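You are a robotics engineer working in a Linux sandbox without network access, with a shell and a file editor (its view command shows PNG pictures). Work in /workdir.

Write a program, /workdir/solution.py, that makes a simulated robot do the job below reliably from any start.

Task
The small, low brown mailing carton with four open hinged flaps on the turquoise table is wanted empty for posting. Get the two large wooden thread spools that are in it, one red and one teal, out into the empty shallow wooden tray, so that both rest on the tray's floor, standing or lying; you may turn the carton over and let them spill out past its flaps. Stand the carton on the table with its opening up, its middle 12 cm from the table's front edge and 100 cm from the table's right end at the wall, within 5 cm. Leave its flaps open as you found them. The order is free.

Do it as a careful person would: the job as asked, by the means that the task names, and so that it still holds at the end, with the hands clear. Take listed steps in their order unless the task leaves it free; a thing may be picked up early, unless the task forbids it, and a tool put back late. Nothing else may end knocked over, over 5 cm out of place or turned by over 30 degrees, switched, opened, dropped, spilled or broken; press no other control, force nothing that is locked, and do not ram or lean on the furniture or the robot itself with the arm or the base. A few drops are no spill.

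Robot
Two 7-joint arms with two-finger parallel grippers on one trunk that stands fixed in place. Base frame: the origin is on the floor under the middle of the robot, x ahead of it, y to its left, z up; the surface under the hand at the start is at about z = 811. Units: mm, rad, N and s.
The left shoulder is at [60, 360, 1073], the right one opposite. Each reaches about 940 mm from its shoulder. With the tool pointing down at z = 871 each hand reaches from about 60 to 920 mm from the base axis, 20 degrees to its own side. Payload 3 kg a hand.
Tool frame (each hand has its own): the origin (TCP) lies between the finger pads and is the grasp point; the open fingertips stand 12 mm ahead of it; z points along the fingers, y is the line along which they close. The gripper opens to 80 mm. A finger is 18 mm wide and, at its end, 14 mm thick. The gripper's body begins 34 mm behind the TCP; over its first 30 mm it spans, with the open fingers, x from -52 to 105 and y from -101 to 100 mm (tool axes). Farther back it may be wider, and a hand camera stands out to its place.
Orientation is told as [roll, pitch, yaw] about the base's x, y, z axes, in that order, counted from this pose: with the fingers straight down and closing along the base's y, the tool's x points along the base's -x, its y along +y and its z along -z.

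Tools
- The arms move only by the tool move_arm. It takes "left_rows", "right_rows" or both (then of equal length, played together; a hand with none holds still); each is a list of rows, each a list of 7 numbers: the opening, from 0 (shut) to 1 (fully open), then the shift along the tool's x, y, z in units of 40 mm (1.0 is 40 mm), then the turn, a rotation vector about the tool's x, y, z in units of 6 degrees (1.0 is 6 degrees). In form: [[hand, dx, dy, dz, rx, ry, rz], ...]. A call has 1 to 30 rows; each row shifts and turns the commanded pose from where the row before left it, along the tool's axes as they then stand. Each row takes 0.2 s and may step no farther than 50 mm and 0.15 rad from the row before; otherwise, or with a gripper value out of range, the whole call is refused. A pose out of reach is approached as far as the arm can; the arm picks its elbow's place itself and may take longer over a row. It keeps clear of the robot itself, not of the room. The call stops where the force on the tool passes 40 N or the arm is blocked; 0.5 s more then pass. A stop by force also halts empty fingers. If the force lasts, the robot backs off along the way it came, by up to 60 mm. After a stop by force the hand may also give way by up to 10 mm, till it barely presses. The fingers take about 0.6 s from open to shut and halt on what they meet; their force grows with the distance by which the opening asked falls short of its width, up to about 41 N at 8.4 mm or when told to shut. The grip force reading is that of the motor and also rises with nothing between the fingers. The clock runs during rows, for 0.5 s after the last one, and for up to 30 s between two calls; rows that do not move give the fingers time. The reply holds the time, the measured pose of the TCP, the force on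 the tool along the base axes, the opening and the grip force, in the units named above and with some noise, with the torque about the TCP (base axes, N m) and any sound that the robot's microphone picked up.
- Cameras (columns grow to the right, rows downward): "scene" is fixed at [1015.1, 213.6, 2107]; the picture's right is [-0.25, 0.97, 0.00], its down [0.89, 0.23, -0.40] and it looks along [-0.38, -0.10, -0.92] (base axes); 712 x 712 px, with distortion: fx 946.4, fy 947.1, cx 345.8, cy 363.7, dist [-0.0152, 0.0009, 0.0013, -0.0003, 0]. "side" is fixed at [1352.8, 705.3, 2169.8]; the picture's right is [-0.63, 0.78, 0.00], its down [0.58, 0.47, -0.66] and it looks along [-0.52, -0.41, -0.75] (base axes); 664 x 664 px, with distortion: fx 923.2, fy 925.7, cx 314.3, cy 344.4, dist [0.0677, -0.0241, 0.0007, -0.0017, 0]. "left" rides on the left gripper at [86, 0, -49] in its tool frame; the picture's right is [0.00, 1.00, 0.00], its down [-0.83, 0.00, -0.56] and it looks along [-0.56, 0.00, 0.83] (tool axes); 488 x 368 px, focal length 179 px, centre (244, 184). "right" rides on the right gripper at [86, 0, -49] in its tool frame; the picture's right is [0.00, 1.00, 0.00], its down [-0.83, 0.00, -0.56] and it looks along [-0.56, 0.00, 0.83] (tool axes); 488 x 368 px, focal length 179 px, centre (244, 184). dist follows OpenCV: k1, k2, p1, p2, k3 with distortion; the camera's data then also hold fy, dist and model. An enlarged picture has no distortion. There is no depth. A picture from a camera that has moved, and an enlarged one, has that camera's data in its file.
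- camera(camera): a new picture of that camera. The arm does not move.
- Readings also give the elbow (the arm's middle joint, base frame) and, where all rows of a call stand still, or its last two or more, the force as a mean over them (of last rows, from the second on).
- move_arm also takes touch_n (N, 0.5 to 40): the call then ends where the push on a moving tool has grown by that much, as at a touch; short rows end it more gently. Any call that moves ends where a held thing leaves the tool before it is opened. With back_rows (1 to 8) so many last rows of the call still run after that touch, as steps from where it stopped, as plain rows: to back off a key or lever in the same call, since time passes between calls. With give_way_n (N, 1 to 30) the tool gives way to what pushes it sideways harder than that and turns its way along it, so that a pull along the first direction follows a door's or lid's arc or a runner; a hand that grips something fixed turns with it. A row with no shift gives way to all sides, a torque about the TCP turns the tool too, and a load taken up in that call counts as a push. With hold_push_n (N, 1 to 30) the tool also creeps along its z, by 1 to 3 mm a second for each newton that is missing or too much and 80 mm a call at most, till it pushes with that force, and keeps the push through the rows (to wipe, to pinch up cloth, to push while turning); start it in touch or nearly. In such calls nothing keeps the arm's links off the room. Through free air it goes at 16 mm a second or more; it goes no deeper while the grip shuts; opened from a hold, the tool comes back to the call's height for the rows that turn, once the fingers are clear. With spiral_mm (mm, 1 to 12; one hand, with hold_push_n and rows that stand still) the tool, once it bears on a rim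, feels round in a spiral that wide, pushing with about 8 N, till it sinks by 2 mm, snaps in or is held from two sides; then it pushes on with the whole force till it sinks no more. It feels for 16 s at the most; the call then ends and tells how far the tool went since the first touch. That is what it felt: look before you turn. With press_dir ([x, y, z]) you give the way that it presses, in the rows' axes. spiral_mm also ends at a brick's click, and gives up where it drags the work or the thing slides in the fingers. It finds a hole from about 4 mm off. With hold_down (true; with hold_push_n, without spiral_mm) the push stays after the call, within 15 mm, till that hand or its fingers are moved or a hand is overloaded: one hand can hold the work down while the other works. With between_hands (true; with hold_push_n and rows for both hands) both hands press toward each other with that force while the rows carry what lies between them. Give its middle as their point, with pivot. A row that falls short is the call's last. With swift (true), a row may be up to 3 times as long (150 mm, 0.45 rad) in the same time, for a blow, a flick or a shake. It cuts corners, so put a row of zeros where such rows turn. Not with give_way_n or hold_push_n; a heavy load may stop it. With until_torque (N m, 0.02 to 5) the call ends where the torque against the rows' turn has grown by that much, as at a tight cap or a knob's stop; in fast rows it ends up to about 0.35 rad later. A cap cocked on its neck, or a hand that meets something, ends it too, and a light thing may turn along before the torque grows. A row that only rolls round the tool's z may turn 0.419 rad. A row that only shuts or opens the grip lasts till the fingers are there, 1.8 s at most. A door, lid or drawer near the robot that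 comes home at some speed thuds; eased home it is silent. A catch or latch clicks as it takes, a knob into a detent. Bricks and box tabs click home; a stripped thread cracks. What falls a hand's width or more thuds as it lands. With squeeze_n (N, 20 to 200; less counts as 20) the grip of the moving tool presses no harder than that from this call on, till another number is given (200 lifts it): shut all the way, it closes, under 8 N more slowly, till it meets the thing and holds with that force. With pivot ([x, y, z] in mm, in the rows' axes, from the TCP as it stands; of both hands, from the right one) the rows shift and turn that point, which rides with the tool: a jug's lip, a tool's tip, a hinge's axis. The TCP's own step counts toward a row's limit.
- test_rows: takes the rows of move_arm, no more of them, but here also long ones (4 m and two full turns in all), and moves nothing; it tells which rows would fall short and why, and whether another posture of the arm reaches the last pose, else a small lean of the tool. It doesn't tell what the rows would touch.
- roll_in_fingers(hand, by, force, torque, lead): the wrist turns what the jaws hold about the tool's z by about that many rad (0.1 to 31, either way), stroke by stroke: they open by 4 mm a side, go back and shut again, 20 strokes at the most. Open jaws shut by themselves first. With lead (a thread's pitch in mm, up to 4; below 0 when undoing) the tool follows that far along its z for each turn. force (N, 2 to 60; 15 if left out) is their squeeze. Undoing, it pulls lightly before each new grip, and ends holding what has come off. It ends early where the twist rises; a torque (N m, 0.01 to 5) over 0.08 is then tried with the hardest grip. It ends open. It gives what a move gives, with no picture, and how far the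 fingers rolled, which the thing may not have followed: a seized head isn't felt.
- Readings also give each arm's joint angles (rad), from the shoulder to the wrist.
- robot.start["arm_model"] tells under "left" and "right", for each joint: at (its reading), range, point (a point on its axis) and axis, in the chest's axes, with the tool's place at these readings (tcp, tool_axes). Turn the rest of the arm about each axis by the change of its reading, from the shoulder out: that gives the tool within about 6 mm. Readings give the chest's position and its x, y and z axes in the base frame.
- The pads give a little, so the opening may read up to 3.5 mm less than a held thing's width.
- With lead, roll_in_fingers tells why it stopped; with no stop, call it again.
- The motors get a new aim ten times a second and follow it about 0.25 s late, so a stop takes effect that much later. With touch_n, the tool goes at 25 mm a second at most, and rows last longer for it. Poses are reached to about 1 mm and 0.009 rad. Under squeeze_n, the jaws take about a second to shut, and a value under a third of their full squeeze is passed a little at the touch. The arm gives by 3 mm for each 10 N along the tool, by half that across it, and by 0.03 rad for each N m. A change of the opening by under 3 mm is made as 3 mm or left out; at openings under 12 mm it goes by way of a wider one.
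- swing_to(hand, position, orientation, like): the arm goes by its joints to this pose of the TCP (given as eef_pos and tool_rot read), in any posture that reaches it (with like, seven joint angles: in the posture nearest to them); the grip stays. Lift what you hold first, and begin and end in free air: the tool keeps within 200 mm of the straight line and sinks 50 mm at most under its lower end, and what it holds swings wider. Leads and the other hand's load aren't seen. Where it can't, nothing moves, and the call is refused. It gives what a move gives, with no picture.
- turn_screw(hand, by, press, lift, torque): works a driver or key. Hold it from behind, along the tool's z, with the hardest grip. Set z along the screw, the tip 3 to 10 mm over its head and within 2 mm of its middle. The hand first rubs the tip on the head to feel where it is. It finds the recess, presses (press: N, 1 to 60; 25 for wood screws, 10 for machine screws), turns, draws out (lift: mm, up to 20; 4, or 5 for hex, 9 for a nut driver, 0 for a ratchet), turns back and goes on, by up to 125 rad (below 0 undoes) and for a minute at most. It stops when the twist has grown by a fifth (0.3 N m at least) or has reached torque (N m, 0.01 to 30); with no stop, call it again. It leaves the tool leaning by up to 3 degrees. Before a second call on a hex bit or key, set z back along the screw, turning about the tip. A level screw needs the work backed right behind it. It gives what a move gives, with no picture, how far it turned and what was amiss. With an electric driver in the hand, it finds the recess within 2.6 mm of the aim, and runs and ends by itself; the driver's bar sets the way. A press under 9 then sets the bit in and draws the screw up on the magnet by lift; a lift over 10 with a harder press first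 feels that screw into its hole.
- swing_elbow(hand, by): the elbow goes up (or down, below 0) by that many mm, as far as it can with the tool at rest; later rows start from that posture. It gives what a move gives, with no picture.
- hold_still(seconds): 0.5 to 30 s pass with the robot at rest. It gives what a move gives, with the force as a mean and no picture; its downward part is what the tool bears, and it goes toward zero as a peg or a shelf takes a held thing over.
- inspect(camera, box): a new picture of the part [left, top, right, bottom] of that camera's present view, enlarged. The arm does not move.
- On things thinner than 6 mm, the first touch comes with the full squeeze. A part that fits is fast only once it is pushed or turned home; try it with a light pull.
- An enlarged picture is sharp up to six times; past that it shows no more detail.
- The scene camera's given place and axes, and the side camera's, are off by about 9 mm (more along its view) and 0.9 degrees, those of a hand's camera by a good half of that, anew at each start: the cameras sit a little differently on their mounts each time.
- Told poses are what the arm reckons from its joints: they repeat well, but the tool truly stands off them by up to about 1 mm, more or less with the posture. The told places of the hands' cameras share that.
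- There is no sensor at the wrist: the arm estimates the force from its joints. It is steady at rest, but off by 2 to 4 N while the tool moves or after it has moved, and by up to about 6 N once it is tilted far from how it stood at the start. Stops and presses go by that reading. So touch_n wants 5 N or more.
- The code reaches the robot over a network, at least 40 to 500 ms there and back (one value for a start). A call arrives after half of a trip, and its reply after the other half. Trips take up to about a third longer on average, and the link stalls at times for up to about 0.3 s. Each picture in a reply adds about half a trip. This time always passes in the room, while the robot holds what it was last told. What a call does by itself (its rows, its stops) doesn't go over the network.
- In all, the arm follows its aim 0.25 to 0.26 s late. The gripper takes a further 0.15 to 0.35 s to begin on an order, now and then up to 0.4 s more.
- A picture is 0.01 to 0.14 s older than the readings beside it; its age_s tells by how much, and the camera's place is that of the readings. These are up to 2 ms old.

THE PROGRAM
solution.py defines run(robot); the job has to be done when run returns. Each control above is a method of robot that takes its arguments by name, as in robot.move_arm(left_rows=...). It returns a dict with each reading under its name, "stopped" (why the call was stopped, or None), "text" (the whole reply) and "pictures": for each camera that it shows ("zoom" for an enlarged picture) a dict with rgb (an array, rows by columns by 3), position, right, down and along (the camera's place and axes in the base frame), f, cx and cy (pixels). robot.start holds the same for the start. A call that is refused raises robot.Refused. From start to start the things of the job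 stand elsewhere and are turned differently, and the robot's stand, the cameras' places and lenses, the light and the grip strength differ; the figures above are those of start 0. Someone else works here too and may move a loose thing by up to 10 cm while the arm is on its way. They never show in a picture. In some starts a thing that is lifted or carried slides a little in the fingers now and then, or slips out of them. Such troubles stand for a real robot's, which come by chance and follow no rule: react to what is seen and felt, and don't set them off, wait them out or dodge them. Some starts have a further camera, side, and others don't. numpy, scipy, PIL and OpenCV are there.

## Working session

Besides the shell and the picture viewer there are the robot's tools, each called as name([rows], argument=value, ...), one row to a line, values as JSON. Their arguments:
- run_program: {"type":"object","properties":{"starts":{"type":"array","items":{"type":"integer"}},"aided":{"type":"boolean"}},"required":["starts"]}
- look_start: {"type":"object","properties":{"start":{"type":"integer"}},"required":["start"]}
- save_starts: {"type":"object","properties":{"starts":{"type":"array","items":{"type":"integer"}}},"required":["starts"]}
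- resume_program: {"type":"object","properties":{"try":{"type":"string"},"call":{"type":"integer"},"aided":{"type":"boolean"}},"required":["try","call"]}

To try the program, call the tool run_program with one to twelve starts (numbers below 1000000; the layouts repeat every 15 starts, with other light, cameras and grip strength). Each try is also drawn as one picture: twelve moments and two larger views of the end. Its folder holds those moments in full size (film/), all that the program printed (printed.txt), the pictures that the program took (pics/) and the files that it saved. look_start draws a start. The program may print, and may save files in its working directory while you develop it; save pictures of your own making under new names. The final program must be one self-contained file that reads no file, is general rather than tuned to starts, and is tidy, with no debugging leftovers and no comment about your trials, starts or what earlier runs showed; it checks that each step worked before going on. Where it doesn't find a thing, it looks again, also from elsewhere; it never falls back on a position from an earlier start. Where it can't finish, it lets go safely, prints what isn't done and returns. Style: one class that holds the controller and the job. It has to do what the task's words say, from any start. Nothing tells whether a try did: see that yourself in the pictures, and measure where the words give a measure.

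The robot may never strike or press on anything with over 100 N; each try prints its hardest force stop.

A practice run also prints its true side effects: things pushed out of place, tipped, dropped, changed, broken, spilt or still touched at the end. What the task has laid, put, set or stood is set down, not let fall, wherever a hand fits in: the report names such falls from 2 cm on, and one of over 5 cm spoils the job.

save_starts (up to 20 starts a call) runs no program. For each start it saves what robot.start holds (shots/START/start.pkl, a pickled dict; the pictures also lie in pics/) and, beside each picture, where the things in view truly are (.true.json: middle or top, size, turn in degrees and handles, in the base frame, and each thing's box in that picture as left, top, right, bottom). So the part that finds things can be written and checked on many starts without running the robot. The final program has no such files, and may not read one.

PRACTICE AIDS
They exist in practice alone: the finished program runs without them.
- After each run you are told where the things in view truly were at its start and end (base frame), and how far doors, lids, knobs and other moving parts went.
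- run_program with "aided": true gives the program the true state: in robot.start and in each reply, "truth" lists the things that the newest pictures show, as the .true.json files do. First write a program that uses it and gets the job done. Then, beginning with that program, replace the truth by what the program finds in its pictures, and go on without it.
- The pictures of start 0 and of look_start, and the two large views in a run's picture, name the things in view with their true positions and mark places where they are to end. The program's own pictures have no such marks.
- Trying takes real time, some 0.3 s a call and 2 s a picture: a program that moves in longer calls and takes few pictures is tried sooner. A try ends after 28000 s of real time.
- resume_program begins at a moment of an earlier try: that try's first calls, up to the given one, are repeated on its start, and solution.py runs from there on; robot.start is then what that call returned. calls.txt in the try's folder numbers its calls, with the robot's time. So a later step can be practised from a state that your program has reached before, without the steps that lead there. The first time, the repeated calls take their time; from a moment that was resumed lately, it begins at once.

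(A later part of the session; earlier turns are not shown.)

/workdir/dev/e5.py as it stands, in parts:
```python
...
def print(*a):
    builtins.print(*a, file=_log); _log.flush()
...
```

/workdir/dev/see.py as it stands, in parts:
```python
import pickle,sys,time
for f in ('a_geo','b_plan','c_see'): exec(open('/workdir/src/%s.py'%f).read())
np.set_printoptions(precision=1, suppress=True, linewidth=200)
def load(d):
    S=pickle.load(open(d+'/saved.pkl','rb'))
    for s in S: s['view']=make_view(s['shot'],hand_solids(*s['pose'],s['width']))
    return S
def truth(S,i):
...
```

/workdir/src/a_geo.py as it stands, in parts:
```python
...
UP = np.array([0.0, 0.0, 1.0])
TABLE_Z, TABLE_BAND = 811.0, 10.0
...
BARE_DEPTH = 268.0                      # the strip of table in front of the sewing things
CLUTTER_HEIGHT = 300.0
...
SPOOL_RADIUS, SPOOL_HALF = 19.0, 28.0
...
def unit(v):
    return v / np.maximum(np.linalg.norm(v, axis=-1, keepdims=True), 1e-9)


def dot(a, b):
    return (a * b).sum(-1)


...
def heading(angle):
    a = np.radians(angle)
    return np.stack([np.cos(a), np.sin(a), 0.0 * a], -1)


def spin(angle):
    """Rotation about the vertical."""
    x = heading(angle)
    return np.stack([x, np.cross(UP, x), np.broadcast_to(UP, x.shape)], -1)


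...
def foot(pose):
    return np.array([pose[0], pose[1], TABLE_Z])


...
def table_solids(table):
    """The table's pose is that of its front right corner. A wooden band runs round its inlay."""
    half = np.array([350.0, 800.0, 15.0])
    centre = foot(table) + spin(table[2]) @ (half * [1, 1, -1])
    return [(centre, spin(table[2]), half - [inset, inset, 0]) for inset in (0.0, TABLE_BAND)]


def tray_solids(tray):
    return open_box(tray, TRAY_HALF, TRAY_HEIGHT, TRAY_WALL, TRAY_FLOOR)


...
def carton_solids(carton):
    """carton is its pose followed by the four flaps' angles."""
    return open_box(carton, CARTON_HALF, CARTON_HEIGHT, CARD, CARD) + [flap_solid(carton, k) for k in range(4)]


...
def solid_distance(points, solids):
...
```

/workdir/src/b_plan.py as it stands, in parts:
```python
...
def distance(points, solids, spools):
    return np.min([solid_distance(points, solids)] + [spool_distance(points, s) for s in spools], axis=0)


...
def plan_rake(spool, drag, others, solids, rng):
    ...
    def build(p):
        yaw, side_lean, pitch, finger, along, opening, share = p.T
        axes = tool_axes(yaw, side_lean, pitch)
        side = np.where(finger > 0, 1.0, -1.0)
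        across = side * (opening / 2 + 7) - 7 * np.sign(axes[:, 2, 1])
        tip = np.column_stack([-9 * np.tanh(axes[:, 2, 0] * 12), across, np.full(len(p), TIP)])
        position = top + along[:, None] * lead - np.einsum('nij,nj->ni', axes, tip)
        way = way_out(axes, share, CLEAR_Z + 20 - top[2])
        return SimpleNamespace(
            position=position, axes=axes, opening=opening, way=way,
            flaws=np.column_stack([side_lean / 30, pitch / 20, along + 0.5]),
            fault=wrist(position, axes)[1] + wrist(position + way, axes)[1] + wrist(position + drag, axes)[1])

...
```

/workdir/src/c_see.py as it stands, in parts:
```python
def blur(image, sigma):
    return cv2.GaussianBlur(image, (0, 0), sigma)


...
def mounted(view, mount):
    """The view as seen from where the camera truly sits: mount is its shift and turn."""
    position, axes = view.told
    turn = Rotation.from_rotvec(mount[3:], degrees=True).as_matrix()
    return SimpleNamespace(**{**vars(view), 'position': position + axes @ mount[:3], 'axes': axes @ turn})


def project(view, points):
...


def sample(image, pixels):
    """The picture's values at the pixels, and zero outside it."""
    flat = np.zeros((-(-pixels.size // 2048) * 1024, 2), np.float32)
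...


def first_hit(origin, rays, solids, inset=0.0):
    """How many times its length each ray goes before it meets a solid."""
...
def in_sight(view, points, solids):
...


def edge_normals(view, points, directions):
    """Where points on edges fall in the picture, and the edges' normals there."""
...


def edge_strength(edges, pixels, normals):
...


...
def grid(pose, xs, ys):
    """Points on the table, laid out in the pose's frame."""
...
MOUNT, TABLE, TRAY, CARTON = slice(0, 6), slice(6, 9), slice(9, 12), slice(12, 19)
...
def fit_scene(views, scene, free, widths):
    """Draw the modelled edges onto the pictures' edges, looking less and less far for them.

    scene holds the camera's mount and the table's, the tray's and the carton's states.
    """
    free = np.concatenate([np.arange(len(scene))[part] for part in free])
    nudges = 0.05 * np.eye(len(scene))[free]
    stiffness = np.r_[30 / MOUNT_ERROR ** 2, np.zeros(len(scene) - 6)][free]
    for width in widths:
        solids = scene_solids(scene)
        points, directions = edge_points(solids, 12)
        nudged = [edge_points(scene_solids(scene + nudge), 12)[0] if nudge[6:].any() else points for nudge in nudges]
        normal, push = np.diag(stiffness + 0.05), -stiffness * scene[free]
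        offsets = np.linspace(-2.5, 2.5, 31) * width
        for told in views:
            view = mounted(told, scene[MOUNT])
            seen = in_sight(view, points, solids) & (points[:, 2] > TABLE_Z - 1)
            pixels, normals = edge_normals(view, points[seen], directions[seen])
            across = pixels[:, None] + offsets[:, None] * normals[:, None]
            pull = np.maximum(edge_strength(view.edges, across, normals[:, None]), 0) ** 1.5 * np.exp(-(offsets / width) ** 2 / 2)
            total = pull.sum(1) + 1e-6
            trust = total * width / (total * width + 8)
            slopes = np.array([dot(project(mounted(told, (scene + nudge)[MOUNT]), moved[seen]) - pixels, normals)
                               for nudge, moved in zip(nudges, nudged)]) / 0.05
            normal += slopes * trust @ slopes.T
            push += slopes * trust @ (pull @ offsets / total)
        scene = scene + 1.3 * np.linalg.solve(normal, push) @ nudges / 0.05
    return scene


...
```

View /workdir/view/v.png

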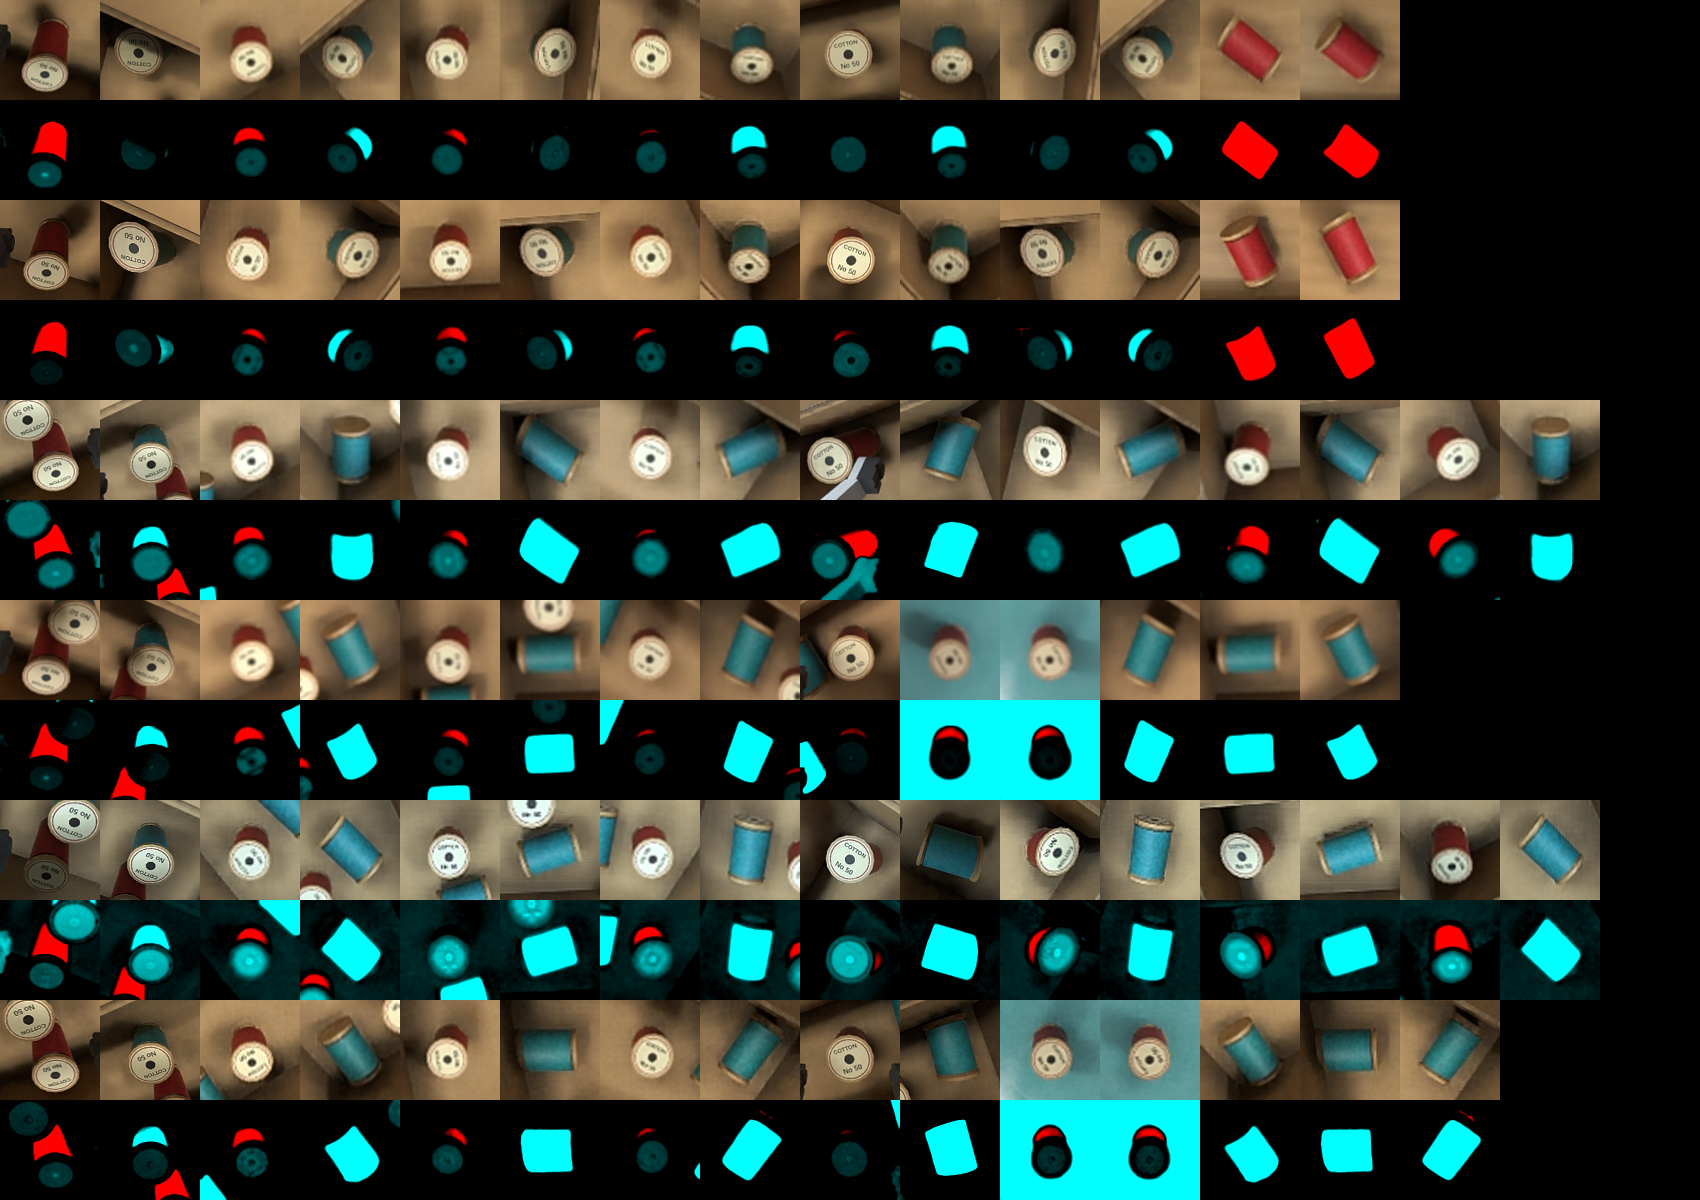

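```bash
cd /workdir && python3 - <<'E'
s=open('src/a_geo.py').read()
s=s.replace("half = np.array([350.0, 800.0, 15.0])","half = np.array([350.0, 1200.0, 15.0])")
s=s.replace('''def tray_solids(tray):''','''def clutter_solid(table):
    """The sewing things behind the bare strip of the table."""
    half = np.array([300.0, 1500.0, CLUTTER_HEIGHT])
    return foot(table) + spin(table[2]) @ [BARE_DEPTH + half[0], 1000, 0], spin(table[2]), half


def tray_solids(tray):''')
open('src/a_geo.py','w').write(s)
s=open('src/c_see.py').read()
s=s.replace("seen = in_sight(view, points, solids) & (points[:, 2] > TABLE_Z - 1)","seen = in_sight(view, points, [*solids, clutter_solid(scene[TABLE])]) & (points[:, 2] > TABLE_Z - 1)")
open('src/c_see.py','w').write(s)
E
cat > src/c_spool.py <<'E'
RED, TEAL, WOOD, DEPTH = range(4)


def ramp(value, low, high):
    return np.clip((value - low) / (high - low), 0, 1)


def with_odds(told, scene):
    """Add to a view, for each pixel, what speaks for red thread, teal thread or a spool's wood
    in front of what the scene would show there, and how deep the scene lies."""
    view = mounted(told, scene[MOUNT])
    rows, columns = view.rgb.shape[:2]
    pixels = np.dstack(np.meshgrid(np.arange(columns), np.arange(rows)))
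    rays = np.dstack([(pixels - view.middle) / view.f, np.ones((rows, columns))]) @ view.axes.T
    depths = np.array([first_hit(view.position, rays, solids) for solids in (
        tray_solids(scene[TRAY]) + carton_solids(scene[CARTON]), table_solids(scene[TABLE])[1:],
        [clutter_solid(scene[TABLE]), *view.hand])])
    depth = np.minimum(depths.min(0), 2000)
    tan, table = (ndimage.binary_erosion(depths[k] == depth, iterations=3) for k in range(2))
    logs = np.log(blur(view.rgb, 0.7) + 6)
    warmth = logs[..., :2] - logs[..., 1:]
    if tan.sum() > 2000:
        warmth += np.float32([0.26, 0.34]) - np.median(warmth[tan], axis=0)
    red_green, green_blue = warmth[..., 0], warmth[..., 1]
    red = ramp(red_green - green_blue, 0.15, 0.45) * ramp(red_green, 0.2, 0.4)
    teal = ramp(-red_green, 0.0, 0.2)
    wood = ramp(red_green + green_blue, 0.2, 0.35) * (1 - red)
    view.odds = np.float32(np.dstack([red * (1 + (tan | table)) - 1, teal * (1 + tan) - 1,
                                      wood * table - np.maximum(red, teal), depth]))
    return view


def spool_model():
    """The half of a spool that faces a camera lying toward +y and +z.

    Patches have a place, a normal as long as their area, and whether they are thread. Edges
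    have a place, a direction as long as they are, and whether they lie behind the near end.
    """
    def ring(angles, radius, z):
        return radius * heading(angles) + z * UP

    half, full = np.arange(15.0, 180.0, 25.0), np.arange(0.0, 360.0, 20.0)
    patches = [(ring(half, 17.8, z), 49 * heading(half), True) for z in np.linspace(-19, 19, 7)]
    patches += [(ring(half, 19, z), 50 * heading(half), False) for z in (-25, 25)]
    patches += [(ring(full[::step], radius, 28), 47 * UP, False) for step, radius in ((1, 15), (3, 8))]
    edges = [(ring(full, 19, 28), 6.6 * heading(full + 90), False)]
    edges += [(ring(half, radius, z), 8 * heading(half + 90), True) for z, radius in ((-28, 19), (-22, 18), (22, 19))]
    edges += [(ring(np.array([0.0, 180.0]), 17.8, z), 7 * UP, True) for z in np.linspace(-21, 21, 7)]
    return [[np.float32(np.concatenate([np.broadcast_to(part[k], part[0].shape) for part in parts])) for k in range(3)]
            for parts in (patches, edges)]


SPOOL_PATCHES, SPOOL_EDGES = spool_model()


def spool_evidence(views, centres, axes, colour, sigma):
    """For each pose of a spool: what speaks for it by colour (in cm2), by edges (in cm),
    and how much edge would be in sight."""
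    evidence = np.zeros((3, len(centres)))
    for view in views:
        toward = view.position - centres
        end = axes * np.where(dot(axes, toward) < 0, -1, 1)[:, None]
        side = np.cross(toward, end)
        frames = np.float32(np.stack([unit(side), np.cross(end, unit(side)), end], 1))
        sight = np.einsum('nij,nj->ni', frames, unit(toward))

        def seen(local):
            points = np.float32(centres)[:, None] + local @ frames
            odds = sample(view.odds, project(view, points))
            return points, odds, odds[..., DEPTH] > (points - np.float32(view.position)) @ np.float32(view.axes[:, 2]) - 8

        places, normals, thread = SPOOL_PATCHES
        _, odds, shown = seen(places)
        evidence[0] += (np.where(thread[:, 0], odds[..., colour], odds[..., WOOD]) * np.maximum(sight @ normals.T, 0) * shown).sum(1) / 100
        places, directions, behind = SPOOL_EDGES
        points, _, shown = seen(places)
        lengths = np.sqrt(np.maximum(dot(directions, directions) - (sight @ directions.T) ** 2, 0)) * shown / 10
        lengths *= 1 - behind[:, 0] * ramp(np.linalg.norm(side, axis=1), 60, SPOOL_RADIUS)[:, None]
        strength = edge_strength(blur(view.edges, sigma), *edge_normals(view, points, unit(directions) @ frames))
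        evidence[1] += (np.minimum(strength, 1.5) * lengths).sum(1)
        evidence[2] += lengths.sum(1)
    return evidence


def refine_spool(views, spool, resting, rng):
    """Improve a spool's pose by trying ever nearer ones. A resting one keeps its height and tilt."""
    spread = np.array([4.0, 4.0, 4.0, 0.15, 0.15, 0.15])
    if resting:
        spread *= [1, 1, 0, *([spool.axis[2] == 0] * 2), 0]
    pose = np.r_[spool.centre, spool.axis]
    for shrink in 0.75 ** np.arange(9):
        poses = pose + shrink * spread * rng.standard_normal((60 if resting else 150, 6))
        poses[:, 3:] = unit(poses[:, 3:])
        by_colour, by_edges, _ = spool_evidence(views, poses[:, :3], poses[:, 3:], spool.colour, 0.5 + 1.5 * shrink)
        pose = poses[np.argsort(-by_colour - by_edges)[:4]].mean(0)
    centre, axis = pose[:3], unit(pose[3:])
    by_colour, by_edges, outline = spool_evidence(views, centre[None], axis[None], spool.colour, 0.6)[:, 0]
    return SimpleNamespace(centre=centre, axis=axis, colour=spool.colour, score=by_colour + by_edges,
                           by_colour=by_colour, sharpness=by_edges / (outline + 3))


def resting_places(scene):
    """Points on the floors of the carton and the tray, on the table round them, and on top of them."""
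    places = grid(scene[TABLE], np.arange(-60.0, BARE_DEPTH - 10, 6), np.arange(150.0, 1250.0, 6))
    tray, carton = tray_solids(scene[TRAY]), carton_solids(scene[CARTON])
    above = foot(scene[CARTON]) + 20000 * UP
    layers = []
    for solids in ([table_solids(scene[TABLE])[0], tray[0], carton[0]], tray + carton):
        share = first_hit(above, places - above, solids)
        layers.append(above + (places - above)[share < 2] * share[share < 2, None])
    return np.unique(np.round(np.vstack(layers)), axis=0)


def find_spools(views, scene, rng):
    """The red and the teal spool, as far as they are seen."""
    places = resting_places(scene)
    solids = tray_solids(scene[TRAY]) + carton_solids(scene[CARTON])
    places = places[solid_distance(places + SPOOL_RADIUS * UP, solids) > 12]
    hints = sum(sample(blur(np.maximum(view.odds, 0), 7), project(view, places + 30 * UP)) for view in views)
    turns = np.vstack([UP, heading(np.arange(0.0, 180.0, 15.0))])
    heights = np.where(turns[:, 2:] > 0, SPOOL_HALF, SPOOL_RADIUS)
    spools = []
    while len(spools) < 2:
        found = []
        for colour in {RED, TEAL} - {spool.colour for spool in spools}:
            free = distance(places + 25 * UP, [], spools) > 10
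            likely = np.argsort(-(hints[:, colour] + hints[:, WOOD] / 2) * free)[:300]
            centres, axes = (places[likely, None] + heights * UP).reshape(-1, 3), np.tile(turns, (len(likely), 1))
            scores = spool_evidence(views, centres, axes, colour, 2.0)[:2].sum(0)
            for standing in (True, False):
                best = np.where((axes[:, 2] > 0) == standing, scores, -np.inf).argmax()
                found.append(refine_spool(views, SimpleNamespace(centre=centres[best], axis=axes[best], colour=colour), True, rng))
        best = max(found, key=lambda spool: spool.score)
        tilted = refine_spool(views, refine_spool(views, best, False, rng), False, rng)
        best.gain = tilted.score / best.score
        best.second = sorted(s.score for s in found if s.colour == best.colour)[0] / best.score
        best.tilted = tilted
        if best.by_colour < 1.5:
            break
        spools.append(best)
    return spools
E
sed -i "s/for f in ('a_geo','b_plan','c_see')/for f in ('a_geo','b_plan','c_see','c_spool')/" dev/see.py
cat > dev/t3.py <<'E'
exec(open('/workdir/dev/see.py').read().split("if __name__")[0])
rng=np.random.default_rng(0)
for d in sys.argv[1:]:
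    S=load(d); sc=pickle.load(open(d+'/scene.pkl','rb'))
    for n in '012':
        idx=[i for i,s in enumerate(S) if s['tag'] in ('carton'+n,'tray'+n)]
        T,sp=truth(S,idx[-1]); sp=sum([truth(S,i)[1] for i in idx],[])
        t=time.time(); V=[with_odds(S[i]['view'],sc) for i in idx]; t1=time.time()-t
        F=find_spools(V,sc,rng)
        for s in F:
            tr=min(sp,key=lambda t:np.linalg.norm(t['centre']-s.centre)); ax=UP if tr['tilt']<45 else heading(tr['yaw']+90.)
            ang=lambda a,b: round(float(np.degrees(np.arccos(min(abs(a@b),1)))),1)
            print(d[-7:],n,'RT'[s.colour],s.centre,'tilt',tr['tilt'],'err',s.centre-tr['centre'],ang(ax,s.axis),'col %.1f sharp %.2f second %.2f gain %.2f'%(s.by_colour,s.sharpness,s.second,s.gain),s.tilted.centre-tr['centre'],ang(ax,s.tilted.axis),'t %.1f %.1f'%(t1,time.time()-t))
        if len(F)<2: print('   MISSING',sp)
E
python3 dev/t3.py runs/014_start*
```

```text
   MISSING [{'name': 'large wooden thread spool', 'centre': [630.0, 87.0, 843.0], 'size': [38.0, 36.0, 56.0], 'yaw': -91.0, 'tilt': 0, 'foot_top_z': [815.0, 871.0]}, {'name': 'large wooden thread spool', 'centre': [574.0, 88.0, 843.0], 'size': [38.0, 36.0, 56.0], 'yaw': -91.0, 'tilt': 0, 'foot_top_z': [815.0, 871.0]}, {'name': 'large wooden thread spool', 'centre': [630.0, 87.0, 843.0], 'size': [38.0, 36.0, 56.0], 'yaw': -91.0, 'tilt': 0, 'foot_top_z': [815.0, 871.0]}, {'name': 'large wooden thread spool', 'centre': [574.0, 88.0, 843.0], 'size': [38.0, 36.0, 56.0], 'yaw': -91.0, 'tilt': 0, 'foot_top_z': [815.0, 871.0]}, {'name': 'large wooden thread spool', 'centre': [630.0, 87.0, 843.0], 'size': [38.0, 36.0, 56.0], 'yaw': -91.0, 'tilt': 0, 'foot_top_z': [815.0, 871.0]}, {'name': 'large wooden thread spool', 'centre': [574.0, 88.0, 843.0], 'size':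 [38.0, 36.0, 56.0], 'yaw': -91.0, 'tilt': 0, 'foot_top_z': [815.0, 871.0]}, {'name': 'large wooden thread spool', 'centre': [630.0, 87.0, 843.0], 'size': [38.0, 36.0, 56.0], 'yaw': -91.0, 'tilt': 0, 'foot_top_z': [815.0, 871.0]}, {'name': 'large wooden thread spool', 'centre': [574.0, 88.0, 843.0], 'size': [38.0, 36.0, 56.0], 'yaw': -91.0, 'tilt': 0, 'foot_top_z': [815.0, 871.0]}, {'name': 'large wooden thread spool', 'centre': [630.0, 87.0, 843.0], 'size': [38.0, 36.0, 56.0], 'yaw': -91.0, 'tilt': 0, 'foot_top_z': [815.0, 871.0]}, {'name': 'large wooden thread spool', 'centre': [574.0, 88.0, 843.0], 'size': [38.0, 36.0, 56.0], 'yaw': -91.0, 'tilt': 0, 'foot_top_z': [815.0, 871.0]}]
   MISSING [{'name': 'large wooden thread spool', 'centre': [630.0, 87.0, 843.0], 'size': [38.0, 36.0, 56.0], 'yaw': -91.0, 'tilt': 0, 'foot_top_z': [815.0, 871.0]}, {'name': 'large wooden thread spool', 'centre': [543.0, 28.0, 843.0], 'size': [38.0, 36.0, 56.0], 'yaw': -73.0, 'tilt': 0, 'foot_top_z': [815.0, 871.0]}, {'name': 'large wooden thread spool', 'centre': [630.0, 87.0, 843.0], 'size': [38.0, 36.0, 56.0], 'yaw': -91.0, 'tilt': 0, 'foot_top_z': [815.0, 871.0]}, {'name': 'large wooden thread spool', 'centre': [543.0, 28.0, 843.0], 'size': [38.0, 36.0, 56.0], 'yaw': -73.0, 'tilt': 0, 'foot_top_z': [815.0, 871.0]}, {'name': 'large wooden thread spool', 'centre': [630.0, 87.0, 843.0], 'size': [38.0, 36.0, 56.0], 'yaw': -91.0, 'tilt': 0, 'foot_top_z': [815.0, 871.0]}, {'name': 'large wooden thread spool', 'centre': [543.0, 28.0, 843.0], 'size': [38.0, 36.0, 56.0], 'yaw': -73.0, 'tilt': 0, 'foot_top_z': [815.0, 871.0]}, {'name': 'large wooden thread spool', 'centre': [630.0, 87.0, 843.0], 'size': [38.0, 36.0, 56.0], 'yaw': -91.0, 'tilt': 0, 'foot_top_z': [815.0, 871.0]}, {'name': 'large wooden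 thread spool', 'centre': [543.0, 28.0, 843.0], 'size': [38.0, 36.0, 56.0], 'yaw': -73.0, 'tilt': 0, 'foot_top_z': [815.0, 871.0]}, {'name': 'large wooden thread spool', 'centre': [630.0, 87.0, 843.0], 'size': [38.0, 36.0, 56.0], 'yaw': -91.0, 'tilt': 0, 'foot_top_z': [815.0, 871.0]}, {'name': 'large wooden thread spool', 'centre': [543.0, 28.0, 843.0], 'size': [38.0, 36.0, 56.0], 'yaw': -73.0, 'tilt': 0, 'foot_top_z': [815.0, 871.0]}]
_start0 2 R [ 586.5 -255.   835. ] tilt 90 err [0.5 1.  1. ] 1.4 col 43.2 sharp 1.00 second 0.08 gain 0.99 [0.5 0.8 0.6] 1.3 t 0.2 2.0
   MISSING [{'name': 'large wooden thread spool', 'centre': [586.0, -256.0, 834.0], 'size': [38.0, 36.0, 56.0], 'yaw': 142.0, 'tilt': 90, 'foot_top_z': [810.0, 858.0]}, {'name': 'large wooden thread spool', 'centre': [543.0, 28.0, 843.0], 'size': [38.0, 36.0, 56.0], 'yaw': -73.0, 'tilt': 0, 'foot_top_z': [815.0, 871.0]}, {'name': 'large wooden thread spool', 'centre': [586.0, -256.0, 834.0], 'size': [38.0, 36.0, 56.0], 'yaw': 142.0, 'tilt': 90, 'foot_top_z': [810.0, 858.0]}, {'name': 'large wooden thread spool', 'centre': [543.0, 28.0, 843.0], 'size': [38.0, 36.0, 56.0], 'yaw': -73.0, 'tilt': 0, 'foot_top_z': [815.0, 871.0]}, {'name': 'large wooden thread spool', 'centre': [586.0, -256.0, 834.0], 'size': [38.0, 36.0, 56.0], 'yaw': 142.0, 'tilt': 90, 'foot_top_z': [810.0, 858.0]}, {'name': 'large wooden thread spool', 'centre': [543.0, 28.0, 843.0], 'size': [38.0, 36.0, 56.0], 'yaw': -73.0, 'tilt': 0, 'foot_top_z': [815.0, 871.0]}, {'name': 'large wooden thread spool', 'centre': [586.0, -256.0, 834.0], 'size': [38.0, 36.0, 56.0], 'yaw': 142.0, 'tilt': 90, 'foot_top_z': [810.0, 858.0]}, {'name': 'large wooden thread spool', 'centre': [543.0, 28.0, 843.0], 'size': [38.0, 36.0, 56.0], 'yaw': -73.0, 'tilt': 0, 'foot_top_z':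 [815.0, 871.0]}, {'name': 'large wooden thread spool', 'centre': [586.0, -256.0, 834.0], 'size': [38.0, 36.0, 56.0], 'yaw': 142.0, 'tilt': 90, 'foot_top_z': [810.0, 858.0]}, {'name': 'large wooden thread spool', 'centre': [543.0, 28.0, 843.0], 'size': [38.0, 36.0, 56.0], 'yaw': -73.0, 'tilt': 0, 'foot_top_z': [815.0, 871.0]}]
   MISSING [{'name': 'large wooden thread spool', 'centre': [605.0, 31.0, 843.0], 'size': [38.0, 36.0, 56.0], 'yaw': -2.0, 'tilt': 0, 'foot_top_z': [815.0, 871.0]}, {'name': 'large wooden thread spool', 'centre': [603.0, -25.0, 843.0], 'size': [38.0, 36.0, 56.0], 'yaw': -2.0, 'tilt': 0, 'foot_top_z': [815.0, 871.0]}, {'name': 'large wooden thread spool', 'centre': [605.0, 31.0, 843.0], 'size': [38.0, 36.0, 56.0], 'yaw': -2.0, 'tilt': 0, 'foot_top_z': [815.0, 871.0]}, {'name': 'large wooden thread spool', 'centre': [603.0, -25.0, 843.0], 'size': [38.0, 36.0, 56.0], 'yaw': -2.0, 'tilt': 0, 'foot_top_z': [815.0, 871.0]}, {'name': 'large wooden thread spool', 'centre': [605.0, 31.0, 843.0], 'size': [38.0, 36.0, 56.0], 'yaw': -2.0, 'tilt': 0, 'foot_top_z': [815.0, 871.0]}, {'name': 'large wooden thread spool', 'centre': [603.0, -25.0, 843.0], 'size': [38.0, 36.0, 56.0], 'yaw': -2.0, 'tilt': 0, 'foot_top_z': [815.0, 871.0]}, {'name': 'large wooden thread spool', 'centre': [605.0, 31.0, 843.0], 'size': [38.0, 36.0, 56.0], 'yaw': -2.0, 'tilt': 0, 'foot_top_z': [815.0, 871.0]}, {'name': 'large wooden thread spool', 'centre': [603.0, -25.0, 843.0], 'size': [38.0, 36.0, 56.0], 'yaw': -2.0, 'tilt': 0, 'foot_top_z': [815.0, 871.0]}, {'name': 'large wooden thread spool', 'centre': [605.0, 31.0, 843.0], 'size': [38.0, 36.0, 56.0], 'yaw': -2.0, 'tilt': 0, 'foot_top_z': [815.0, 871.0]}, {'name': 'large wooden thread spool', 'centre': [603.0, -25.0, 843.0], 'size':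 [38.0, 36.0, 56.0], 'yaw': -2.0, 'tilt': 0, 'foot_top_z': [815.0, 871.0]}]
_start1 1 R [603.8  30.7 843. ] tilt 0 err [-1.2 -0.3  0. ] 0.0 col 17.2 sharp 1.19 second 0.06 gain 1.00 [-1.3 -0.6  0.4] 0.6 t 0.2 2.0
_start1 1 T [681.8 -58.  843. ] tilt 0 err [-0.2 -1.   0. ] 0.0 col 2.0 sharp 1.19 second 0.15 gain 1.01 [-0.4 -1.2  0.4] 1.7 t 0.2 2.0
_start1 2 R [ 571.2 -291.5  835. ] tilt 90 err [-0.8 -0.5  1. ] 0.1 col 53.5 sharp 0.96 second 0.22 gain 1.02 [-0.8 -0.3  1.5] 2.5 t 0.2 1.9
   MISSING [{'name': 'large wooden thread spool', 'centre': [572.0, -291.0, 834.0], 'size': [38.0, 36.0, 56.0], 'yaw': 116.0, 'tilt': 90, 'foot_top_z': [808.0, 860.0]}, {'name': 'large wooden thread spool', 'centre': [682.0, -57.0, 843.0], 'size': [38.0, 36.0, 56.0], 'yaw': 6.0, 'tilt': 0, 'foot_top_z': [815.0, 871.0]}, {'name': 'large wooden thread spool', 'centre': [572.0, -291.0, 834.0], 'size': [38.0, 36.0, 56.0], 'yaw': 116.0, 'tilt': 90, 'foot_top_z': [808.0, 860.0]}, {'name': 'large wooden thread spool', 'centre': [682.0, -57.0, 843.0], 'size': [38.0, 36.0, 56.0], 'yaw': 6.0, 'tilt': 0, 'foot_top_z': [815.0, 871.0]}, {'name': 'large wooden thread spool', 'centre': [572.0, -291.0, 834.0], 'size': [38.0, 36.0, 56.0], 'yaw': 116.0, 'tilt': 90, 'foot_top_z': [808.0, 860.0]}, {'name': 'large wooden thread spool', 'centre': [682.0, -57.0, 843.0], 'size': [38.0, 36.0, 56.0], 'yaw': 6.0, 'tilt': 0, 'foot_top_z': [815.0, 871.0]}, {'name': 'large wooden thread spool', 'centre': [572.0, -291.0, 834.0], 'size': [38.0, 36.0, 56.0], 'yaw': 116.0, 'tilt': 90, 'foot_top_z': [808.0, 860.0]}, {'name': 'large wooden thread spool', 'centre': [682.0, -57.0, 843.0], 'size': [38.0, 36.0, 56.0], 'yaw': 6.0, 'tilt': 0, 'foot_top_z': [815.0, 871.0]}, {'name': 'large wooden thread spool', 'centre': [572.0, -291.0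, 834.0], 'size': [38.0, 36.0, 56.0], 'yaw': 116.0, 'tilt': 90, 'foot_top_z': [808.0, 860.0]}, {'name': 'large wooden thread spool', 'centre': [682.0, -57.0, 843.0], 'size': [38.0, 36.0, 56.0], 'yaw': 6.0, 'tilt': 0, 'foot_top_z': [815.0, 871.0]}]
   MISSING [{'name': 'large wooden thread spool', 'centre': [668.0, 136.0, 843.0], 'size': [38.0, 36.0, 56.0], 'yaw': -90.0, 'tilt': 0, 'foot_top_z': [815.0, 871.0]}, {'name': 'large wooden thread spool', 'centre': [612.0, 136.0, 843.0], 'size': [38.0, 36.0, 56.0], 'yaw': -90.0, 'tilt': 0, 'foot_top_z': [815.0, 871.0]}, {'name': 'large wooden thread spool', 'centre': [668.0, 136.0, 843.0], 'size': [38.0, 36.0, 56.0], 'yaw': -90.0, 'tilt': 0, 'foot_top_z': [815.0, 871.0]}, {'name': 'large wooden thread spool', 'centre': [612.0, 136.0, 843.0], 'size': [38.0, 36.0, 56.0], 'yaw': -90.0, 'tilt': 0, 'foot_top_z': [815.0, 871.0]}, {'name': 'large wooden thread spool', 'centre': [668.0, 136.0, 843.0], 'size': [38.0, 36.0, 56.0], 'yaw': -90.0, 'tilt': 0, 'foot_top_z': [815.0, 871.0]}, {'name': 'large wooden thread spool', 'centre': [612.0, 136.0, 843.0], 'size': [38.0, 36.0, 56.0], 'yaw': -90.0, 'tilt': 0, 'foot_top_z': [815.0, 871.0]}, {'name': 'large wooden thread spool', 'centre': [668.0, 136.0, 843.0], 'size': [38.0, 36.0, 56.0], 'yaw': -90.0, 'tilt': 0, 'foot_top_z': [815.0, 871.0]}, {'name': 'large wooden thread spool', 'centre': [612.0, 136.0, 843.0], 'size': [38.0, 36.0, 56.0], 'yaw': -90.0, 'tilt': 0, 'foot_top_z': [815.0, 871.0]}, {'name': 'large wooden thread spool', 'centre': [668.0, 136.0, 843.0], 'size': [38.0, 36.0, 56.0], 'yaw': -90.0, 'tilt': 0, 'foot_top_z': [815.0, 871.0]}, {'name': 'large wooden thread spool', 'centre': [612.0, 136.0, 843.0], 'size': [38.0, 36.0, 56.0], 'yaw': -90.0, 'tilt': 0, 'foot_top_z': [815.0,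 871.0]}]
_start2 1 T [685.4  54.4 834. ] tilt 90 err [-0.6  2.4  1. ] 0.7 col 41.0 sharp 0.91 second 0.13 gain 1.02 [-0.4  2.4  2.7] 3.1 t 0.2 2.0
   MISSING [{'name': 'large wooden thread spool', 'centre': [668.0, 136.0, 843.0], 'size': [38.0, 36.0, 56.0], 'yaw': -90.0, 'tilt': 0, 'foot_top_z': [815.0, 871.0]}, {'name': 'large wooden thread spool', 'centre': [686.0, 52.0, 833.0], 'size': [38.0, 36.0, 56.0], 'yaw': -129.0, 'tilt': 90, 'foot_top_z': [807.0, 859.0]}, {'name': 'large wooden thread spool', 'centre': [668.0, 136.0, 843.0], 'size': [38.0, 36.0, 56.0], 'yaw': -90.0, 'tilt': 0, 'foot_top_z': [815.0, 871.0]}, {'name': 'large wooden thread spool', 'centre': [686.0, 52.0, 833.0], 'size': [38.0, 36.0, 56.0], 'yaw': -129.0, 'tilt': 90, 'foot_top_z': [807.0, 859.0]}, {'name': 'large wooden thread spool', 'centre': [668.0, 136.0, 843.0], 'size': [38.0, 36.0, 56.0], 'yaw': -90.0, 'tilt': 0, 'foot_top_z': [815.0, 871.0]}, {'name': 'large wooden thread spool', 'centre': [686.0, 52.0, 833.0], 'size': [38.0, 36.0, 56.0], 'yaw': -129.0, 'tilt': 90, 'foot_top_z': [807.0, 859.0]}, {'name': 'large wooden thread spool', 'centre': [668.0, 136.0, 843.0], 'size': [38.0, 36.0, 56.0], 'yaw': -90.0, 'tilt': 0, 'foot_top_z': [815.0, 871.0]}, {'name': 'large wooden thread spool', 'centre': [686.0, 52.0, 833.0], 'size': [38.0, 36.0, 56.0], 'yaw': -129.0, 'tilt': 90, 'foot_top_z': [807.0, 859.0]}, {'name': 'large wooden thread spool', 'centre': [668.0, 136.0, 843.0], 'size': [38.0, 36.0, 56.0], 'yaw': -90.0, 'tilt': 0, 'foot_top_z': [815.0, 871.0]}, {'name': 'large wooden thread spool', 'centre': [686.0, 52.0, 833.0], 'size': [38.0, 36.0, 56.0], 'yaw': -129.0, 'tilt': 90, 'foot_top_z': [807.0, 859.0]}]
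_start2 2 T [685.4  54.3 834. ] tilt 90 err [-0.6  2.3  1. ] 0.5 col 41.1 sharp 0.91 second 0.13 gain 1.02 [-0.7  2.4  2.9] 1.9 t 0.2 2.0
_start2 2 R [690.3 213.3 843. ] tilt 0 err [0.3 0.3 0. ] 0.0 col 3.9 sharp 1.11 second 0.10 gain 1.11 [ 0.4 -0.5  4.6] 2.4 t 0.2 2.0
   MISSING [{'name': 'large wooden thread spool', 'centre': [578.0, 123.0, 843.0], 'size': [38.0, 36.0, 56.0], 'yaw': -92.0, 'tilt': 0, 'foot_top_z': [815.0, 871.0]}, {'name': 'large wooden thread spool', 'centre': [522.0, 125.0, 843.0], 'size': [38.0, 36.0, 56.0], 'yaw': -92.0, 'tilt': 0, 'foot_top_z': [815.0, 871.0]}, {'name': 'large wooden thread spool', 'centre': [578.0, 123.0, 843.0], 'size': [38.0, 36.0, 56.0], 'yaw': -92.0, 'tilt': 0, 'foot_top_z': [815.0, 871.0]}, {'name': 'large wooden thread spool', 'centre': [522.0, 125.0, 843.0], 'size': [38.0, 36.0, 56.0], 'yaw': -92.0, 'tilt': 0, 'foot_top_z': [815.0, 871.0]}, {'name': 'large wooden thread spool', 'centre': [578.0, 123.0, 843.0], 'size': [38.0, 36.0, 56.0], 'yaw': -92.0, 'tilt': 0, 'foot_top_z': [815.0, 871.0]}, {'name': 'large wooden thread spool', 'centre': [522.0, 125.0, 843.0], 'size': [38.0, 36.0, 56.0], 'yaw': -92.0, 'tilt': 0, 'foot_top_z': [815.0, 871.0]}, {'name': 'large wooden thread spool', 'centre': [578.0, 123.0, 843.0], 'size': [38.0, 36.0, 56.0], 'yaw': -92.0, 'tilt': 0, 'foot_top_z': [815.0, 871.0]}, {'name': 'large wooden thread spool', 'centre': [522.0, 125.0, 843.0], 'size': [38.0, 36.0, 56.0], 'yaw': -92.0, 'tilt': 0, 'foot_top_z': [815.0, 871.0]}, {'name': 'large wooden thread spool', 'centre': [578.0, 123.0, 843.0], 'size': [38.0, 36.0, 56.0], 'yaw': -92.0, 'tilt': 0, 'foot_top_z': [815.0, 871.0]}, {'name': 'large wooden thread spool', 'centre': [522.0, 125.0, 843.0], 'size': [38.0, 36.0, 56.0], 'yaw': -92.0, 'tilt': 0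, 'foot_top_z': [815.0, 871.0]}]
_start3 1 T [585.7 181.7 834. ] tilt 90 err [-1.3  0.7  1. ] 0.2 col 41.2 sharp 0.90 second 0.20 gain 1.02 [-1.8  0.3  3.4] 0.1 t 0.2 1.8
   MISSING [{'name': 'large wooden thread spool', 'centre': [578.0, 123.0, 843.0], 'size': [38.0, 36.0, 56.0], 'yaw': -92.0, 'tilt': 0, 'foot_top_z': [815.0, 871.0]}, {'name': 'large wooden thread spool', 'centre': [587.0, 181.0, 833.0], 'size': [38.0, 36.0, 56.0], 'yaw': -92.0, 'tilt': 90, 'foot_top_z': [815.0, 851.0]}, {'name': 'large wooden thread spool', 'centre': [578.0, 123.0, 843.0], 'size': [38.0, 36.0, 56.0], 'yaw': -92.0, 'tilt': 0, 'foot_top_z': [815.0, 871.0]}, {'name': 'large wooden thread spool', 'centre': [587.0, 181.0, 833.0], 'size': [38.0, 36.0, 56.0], 'yaw': -92.0, 'tilt': 90, 'foot_top_z': [815.0, 851.0]}, {'name': 'large wooden thread spool', 'centre': [578.0, 123.0, 843.0], 'size': [38.0, 36.0, 56.0], 'yaw': -92.0, 'tilt': 0, 'foot_top_z': [815.0, 871.0]}, {'name': 'large wooden thread spool', 'centre': [587.0, 181.0, 833.0], 'size': [38.0, 36.0, 56.0], 'yaw': -92.0, 'tilt': 90, 'foot_top_z': [815.0, 851.0]}, {'name': 'large wooden thread spool', 'centre': [578.0, 123.0, 843.0], 'size': [38.0, 36.0, 56.0], 'yaw': -92.0, 'tilt': 0, 'foot_top_z': [815.0, 871.0]}, {'name': 'large wooden thread spool', 'centre': [587.0, 181.0, 833.0], 'size': [38.0, 36.0, 56.0], 'yaw': -92.0, 'tilt': 90, 'foot_top_z': [815.0, 851.0]}, {'name': 'large wooden thread spool', 'centre': [578.0, 123.0, 843.0], 'size': [38.0, 36.0, 56.0], 'yaw': -92.0, 'tilt': 0, 'foot_top_z': [815.0, 871.0]}, {'name': 'large wooden thread spool', 'centre': [587.0, 181.0, 833.0], 'size': [38.0, 36.0, 56.0], 'yaw': -92.0, 'tilt': 90, 'foot_top_z': [815.0, 851.0]}]
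_start3 2 R [ 588.2 -464.3  839. ] tilt 0 err [0.2 0.7 0. ] 0.0 col 60.6 sharp 0.88 second -0.02 gain 1.03 [0.1 1.  2.1] 0.7 t 0.2 2.6
_start3 2 T [585.9 181.9 834. ] tilt 90 err [-1.1  0.9  1. ] 0.4 col 41.9 sharp 0.89 second 0.18 gain 1.04 [-1.3  0.4  3.6] 0.3 t 0.2 2.6
   MISSING [{'name': 'large wooden thread spool', 'centre': [642.0, 109.0, 843.0], 'size': [38.0, 36.0, 56.0], 'yaw': 179.0, 'tilt': 0, 'foot_top_z': [815.0, 871.0]}, {'name': 'large wooden thread spool', 'centre': [644.0, 165.0, 843.0], 'size': [38.0, 36.0, 56.0], 'yaw': 179.0, 'tilt': 0, 'foot_top_z': [815.0, 871.0]}, {'name': 'large wooden thread spool', 'centre': [642.0, 109.0, 843.0], 'size': [38.0, 36.0, 56.0], 'yaw': 179.0, 'tilt': 0, 'foot_top_z': [815.0, 871.0]}, {'name': 'large wooden thread spool', 'centre': [644.0, 165.0, 843.0], 'size': [38.0, 36.0, 56.0], 'yaw': 179.0, 'tilt': 0, 'foot_top_z': [815.0, 871.0]}, {'name': 'large wooden thread spool', 'centre': [642.0, 109.0, 843.0], 'size': [38.0, 36.0, 56.0], 'yaw': 179.0, 'tilt': 0, 'foot_top_z': [815.0, 871.0]}, {'name': 'large wooden thread spool', 'centre': [644.0, 165.0, 843.0], 'size': [38.0, 36.0, 56.0], 'yaw': 179.0, 'tilt': 0, 'foot_top_z': [815.0, 871.0]}, {'name': 'large wooden thread spool', 'centre': [642.0, 109.0, 843.0], 'size': [38.0, 36.0, 56.0], 'yaw': 179.0, 'tilt': 0, 'foot_top_z': [815.0, 871.0]}, {'name': 'large wooden thread spool', 'centre': [644.0, 165.0, 843.0], 'size': [38.0, 36.0, 56.0], 'yaw': 179.0, 'tilt': 0, 'foot_top_z': [815.0, 871.0]}, {'name': 'large wooden thread spool', 'centre': [642.0, 109.0, 843.0], 'size': [38.0, 36.0, 56.0], 'yaw': 179.0, 'tilt': 0, 'foot_top_z': [815.0, 871.0]}, {'name': 'large wooden thread spool', 'centre': [644.0, 165.0, 843.0], 'size': [38.0, 36.0, 56.0], 'yaw': 179.0, 'tilt':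 0, 'foot_top_z': [815.0, 871.0]}]
_start5 1 T [629.1 163.5 834. ] tilt 90 err [0.1 0.5 1. ] 0.0 col 41.5 sharp 0.93 second 0.16 gain 1.02 [1.2 0.5 1. ] 4.4 t 0.2 2.0
   MISSING [{'name': 'large wooden thread spool', 'centre': [642.0, 109.0, 843.0], 'size': [38.0, 36.0, 56.0], 'yaw': 179.0, 'tilt': 0, 'foot_top_z': [815.0, 871.0]}, {'name': 'large wooden thread spool', 'centre': [629.0, 163.0, 833.0], 'size': [38.0, 36.0, 56.0], 'yaw': 104.0, 'tilt': 90, 'foot_top_z': [809.0, 857.0]}, {'name': 'large wooden thread spool', 'centre': [642.0, 109.0, 843.0], 'size': [38.0, 36.0, 56.0], 'yaw': 179.0, 'tilt': 0, 'foot_top_z': [815.0, 871.0]}, {'name': 'large wooden thread spool', 'centre': [629.0, 163.0, 833.0], 'size': [38.0, 36.0, 56.0], 'yaw': 104.0, 'tilt': 90, 'foot_top_z': [809.0, 857.0]}, {'name': 'large wooden thread spool', 'centre': [642.0, 109.0, 843.0], 'size': [38.0, 36.0, 56.0], 'yaw': 179.0, 'tilt': 0, 'foot_top_z': [815.0, 871.0]}, {'name': 'large wooden thread spool', 'centre': [629.0, 163.0, 833.0], 'size': [38.0, 36.0, 56.0], 'yaw': 104.0, 'tilt': 90, 'foot_top_z': [809.0, 857.0]}, {'name': 'large wooden thread spool', 'centre': [642.0, 109.0, 843.0], 'size': [38.0, 36.0, 56.0], 'yaw': 179.0, 'tilt': 0, 'foot_top_z': [815.0, 871.0]}, {'name': 'large wooden thread spool', 'centre': [629.0, 163.0, 833.0], 'size': [38.0, 36.0, 56.0], 'yaw': 104.0, 'tilt': 90, 'foot_top_z': [809.0, 857.0]}, {'name': 'large wooden thread spool', 'centre': [642.0, 109.0, 843.0], 'size': [38.0, 36.0, 56.0], 'yaw': 179.0, 'tilt': 0, 'foot_top_z': [815.0, 871.0]}, {'name': 'large wooden thread spool', 'centre': [629.0, 163.0, 833.0], 'size': [38.0, 36.0, 56.0], 'yaw': 104.0, 'tilt': 90, 'foot_top_z': [809.0, 857.0]}]
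_start5 2 T [629.1 163.4 834. ] tilt 90 err [0.1 0.4 1. ] 0.2 col 41.9 sharp 0.95 second 0.17 gain 0.99 [1.3 0.6 0.9] 4.3 t 0.2 2.0
_start5 2 R [728.3  93.3 843. ] tilt 0 err [0.3 0.3 0. ] 0.0 col 5.4 sharp 1.20 second -0.01 gain 1.04 [-0.6  0.4  2.9] 1.1 t 0.2 2.0
   MISSING [{'name': 'large wooden thread spool', 'centre': [688.0, 60.0, 843.0], 'size': [38.0, 36.0, 56.0], 'yaw': -90.0, 'tilt': 0, 'foot_top_z': [815.0, 871.0]}, {'name': 'large wooden thread spool', 'centre': [632.0, 60.0, 843.0], 'size': [38.0, 36.0, 56.0], 'yaw': -90.0, 'tilt': 0, 'foot_top_z': [815.0, 871.0]}, {'name': 'large wooden thread spool', 'centre': [688.0, 60.0, 843.0], 'size': [38.0, 36.0, 56.0], 'yaw': -90.0, 'tilt': 0, 'foot_top_z': [815.0, 871.0]}, {'name': 'large wooden thread spool', 'centre': [632.0, 60.0, 843.0], 'size': [38.0, 36.0, 56.0], 'yaw': -90.0, 'tilt': 0, 'foot_top_z': [815.0, 871.0]}, {'name': 'large wooden thread spool', 'centre': [688.0, 60.0, 843.0], 'size': [38.0, 36.0, 56.0], 'yaw': -90.0, 'tilt': 0, 'foot_top_z': [815.0, 871.0]}, {'name': 'large wooden thread spool', 'centre': [632.0, 60.0, 843.0], 'size': [38.0, 36.0, 56.0], 'yaw': -90.0, 'tilt': 0, 'foot_top_z': [815.0, 871.0]}, {'name': 'large wooden thread spool', 'centre': [688.0, 60.0, 843.0], 'size': [38.0, 36.0, 56.0], 'yaw': -90.0, 'tilt': 0, 'foot_top_z': [815.0, 871.0]}, {'name': 'large wooden thread spool', 'centre': [632.0, 60.0, 843.0], 'size': [38.0, 36.0, 56.0], 'yaw': -90.0, 'tilt': 0, 'foot_top_z': [815.0, 871.0]}, {'name': 'large wooden thread spool', 'centre': [688.0, 60.0, 843.0], 'size': [38.0, 36.0, 56.0], 'yaw': -90.0, 'tilt': 0, 'foot_top_z': [815.0, 871.0]}, {'name': 'large wooden thread spool', 'centre': [632.0, 60.0, 843.0], 'size': [38.0, 36.0, 56.0], 'yaw': -90.0, 'tilt': 0, 'foot_top_z':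 [815.0, 871.0]}]
_start8 1 T [706.7 -12.8 834. ] tilt 90 err [0.7 0.2 1. ] 0.5 col 41.8 sharp 1.05 second 0.12 gain 1.01 [1.  0.2 1.4] 2.8 t 0.2 2.0
   MISSING [{'name': 'large wooden thread spool', 'centre': [688.0, 60.0, 843.0], 'size': [38.0, 36.0, 56.0], 'yaw': -90.0, 'tilt': 0, 'foot_top_z': [815.0, 871.0]}, {'name': 'large wooden thread spool', 'centre': [706.0, -13.0, 833.0], 'size': [38.0, 36.0, 56.0], 'yaw': -95.0, 'tilt': 90, 'foot_top_z': [815.0, 851.0]}, {'name': 'large wooden thread spool', 'centre': [688.0, 60.0, 843.0], 'size': [38.0, 36.0, 56.0], 'yaw': -90.0, 'tilt': 0, 'foot_top_z': [815.0, 871.0]}, {'name': 'large wooden thread spool', 'centre': [706.0, -13.0, 833.0], 'size': [38.0, 36.0, 56.0], 'yaw': -95.0, 'tilt': 90, 'foot_top_z': [815.0, 851.0]}, {'name': 'large wooden thread spool', 'centre': [688.0, 60.0, 843.0], 'size': [38.0, 36.0, 56.0], 'yaw': -90.0, 'tilt': 0, 'foot_top_z': [815.0, 871.0]}, {'name': 'large wooden thread spool', 'centre': [706.0, -13.0, 833.0], 'size': [38.0, 36.0, 56.0], 'yaw': -95.0, 'tilt': 90, 'foot_top_z': [815.0, 851.0]}, {'name': 'large wooden thread spool', 'centre': [688.0, 60.0, 843.0], 'size': [38.0, 36.0, 56.0], 'yaw': -90.0, 'tilt': 0, 'foot_top_z': [815.0, 871.0]}, {'name': 'large wooden thread spool', 'centre': [706.0, -13.0, 833.0], 'size': [38.0, 36.0, 56.0], 'yaw': -95.0, 'tilt': 90, 'foot_top_z': [815.0, 851.0]}, {'name': 'large wooden thread spool', 'centre': [688.0, 60.0, 843.0], 'size': [38.0, 36.0, 56.0], 'yaw': -90.0, 'tilt': 0, 'foot_top_z': [815.0, 871.0]}, {'name': 'large wooden thread spool', 'centre': [706.0, -13.0, 833.0], 'size': [38.0, 36.0, 56.0], 'yaw': -95.0, 'tilt': 90, 'foot_top_z': [815.0, 851.0]}]
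_start8 2 R [ 684.2 -512.9  839. ] tilt 0 err [ 0.2 -0.9  0. ] 0.0 col 69.1 sharp 0.92 second 0.02 gain 1.04 [ 0.3 -0.4  1.7] 0.2 t 0.3 2.8
_start8 2 T [706.7 -12.8 834. ] tilt 90 err [0.7 0.2 1. ] 0.4 col 41.8 sharp 0.99 second 0.15 gain 1.03 [ 1.  -0.   1.7] 3.5 t 0.3 2.8
```

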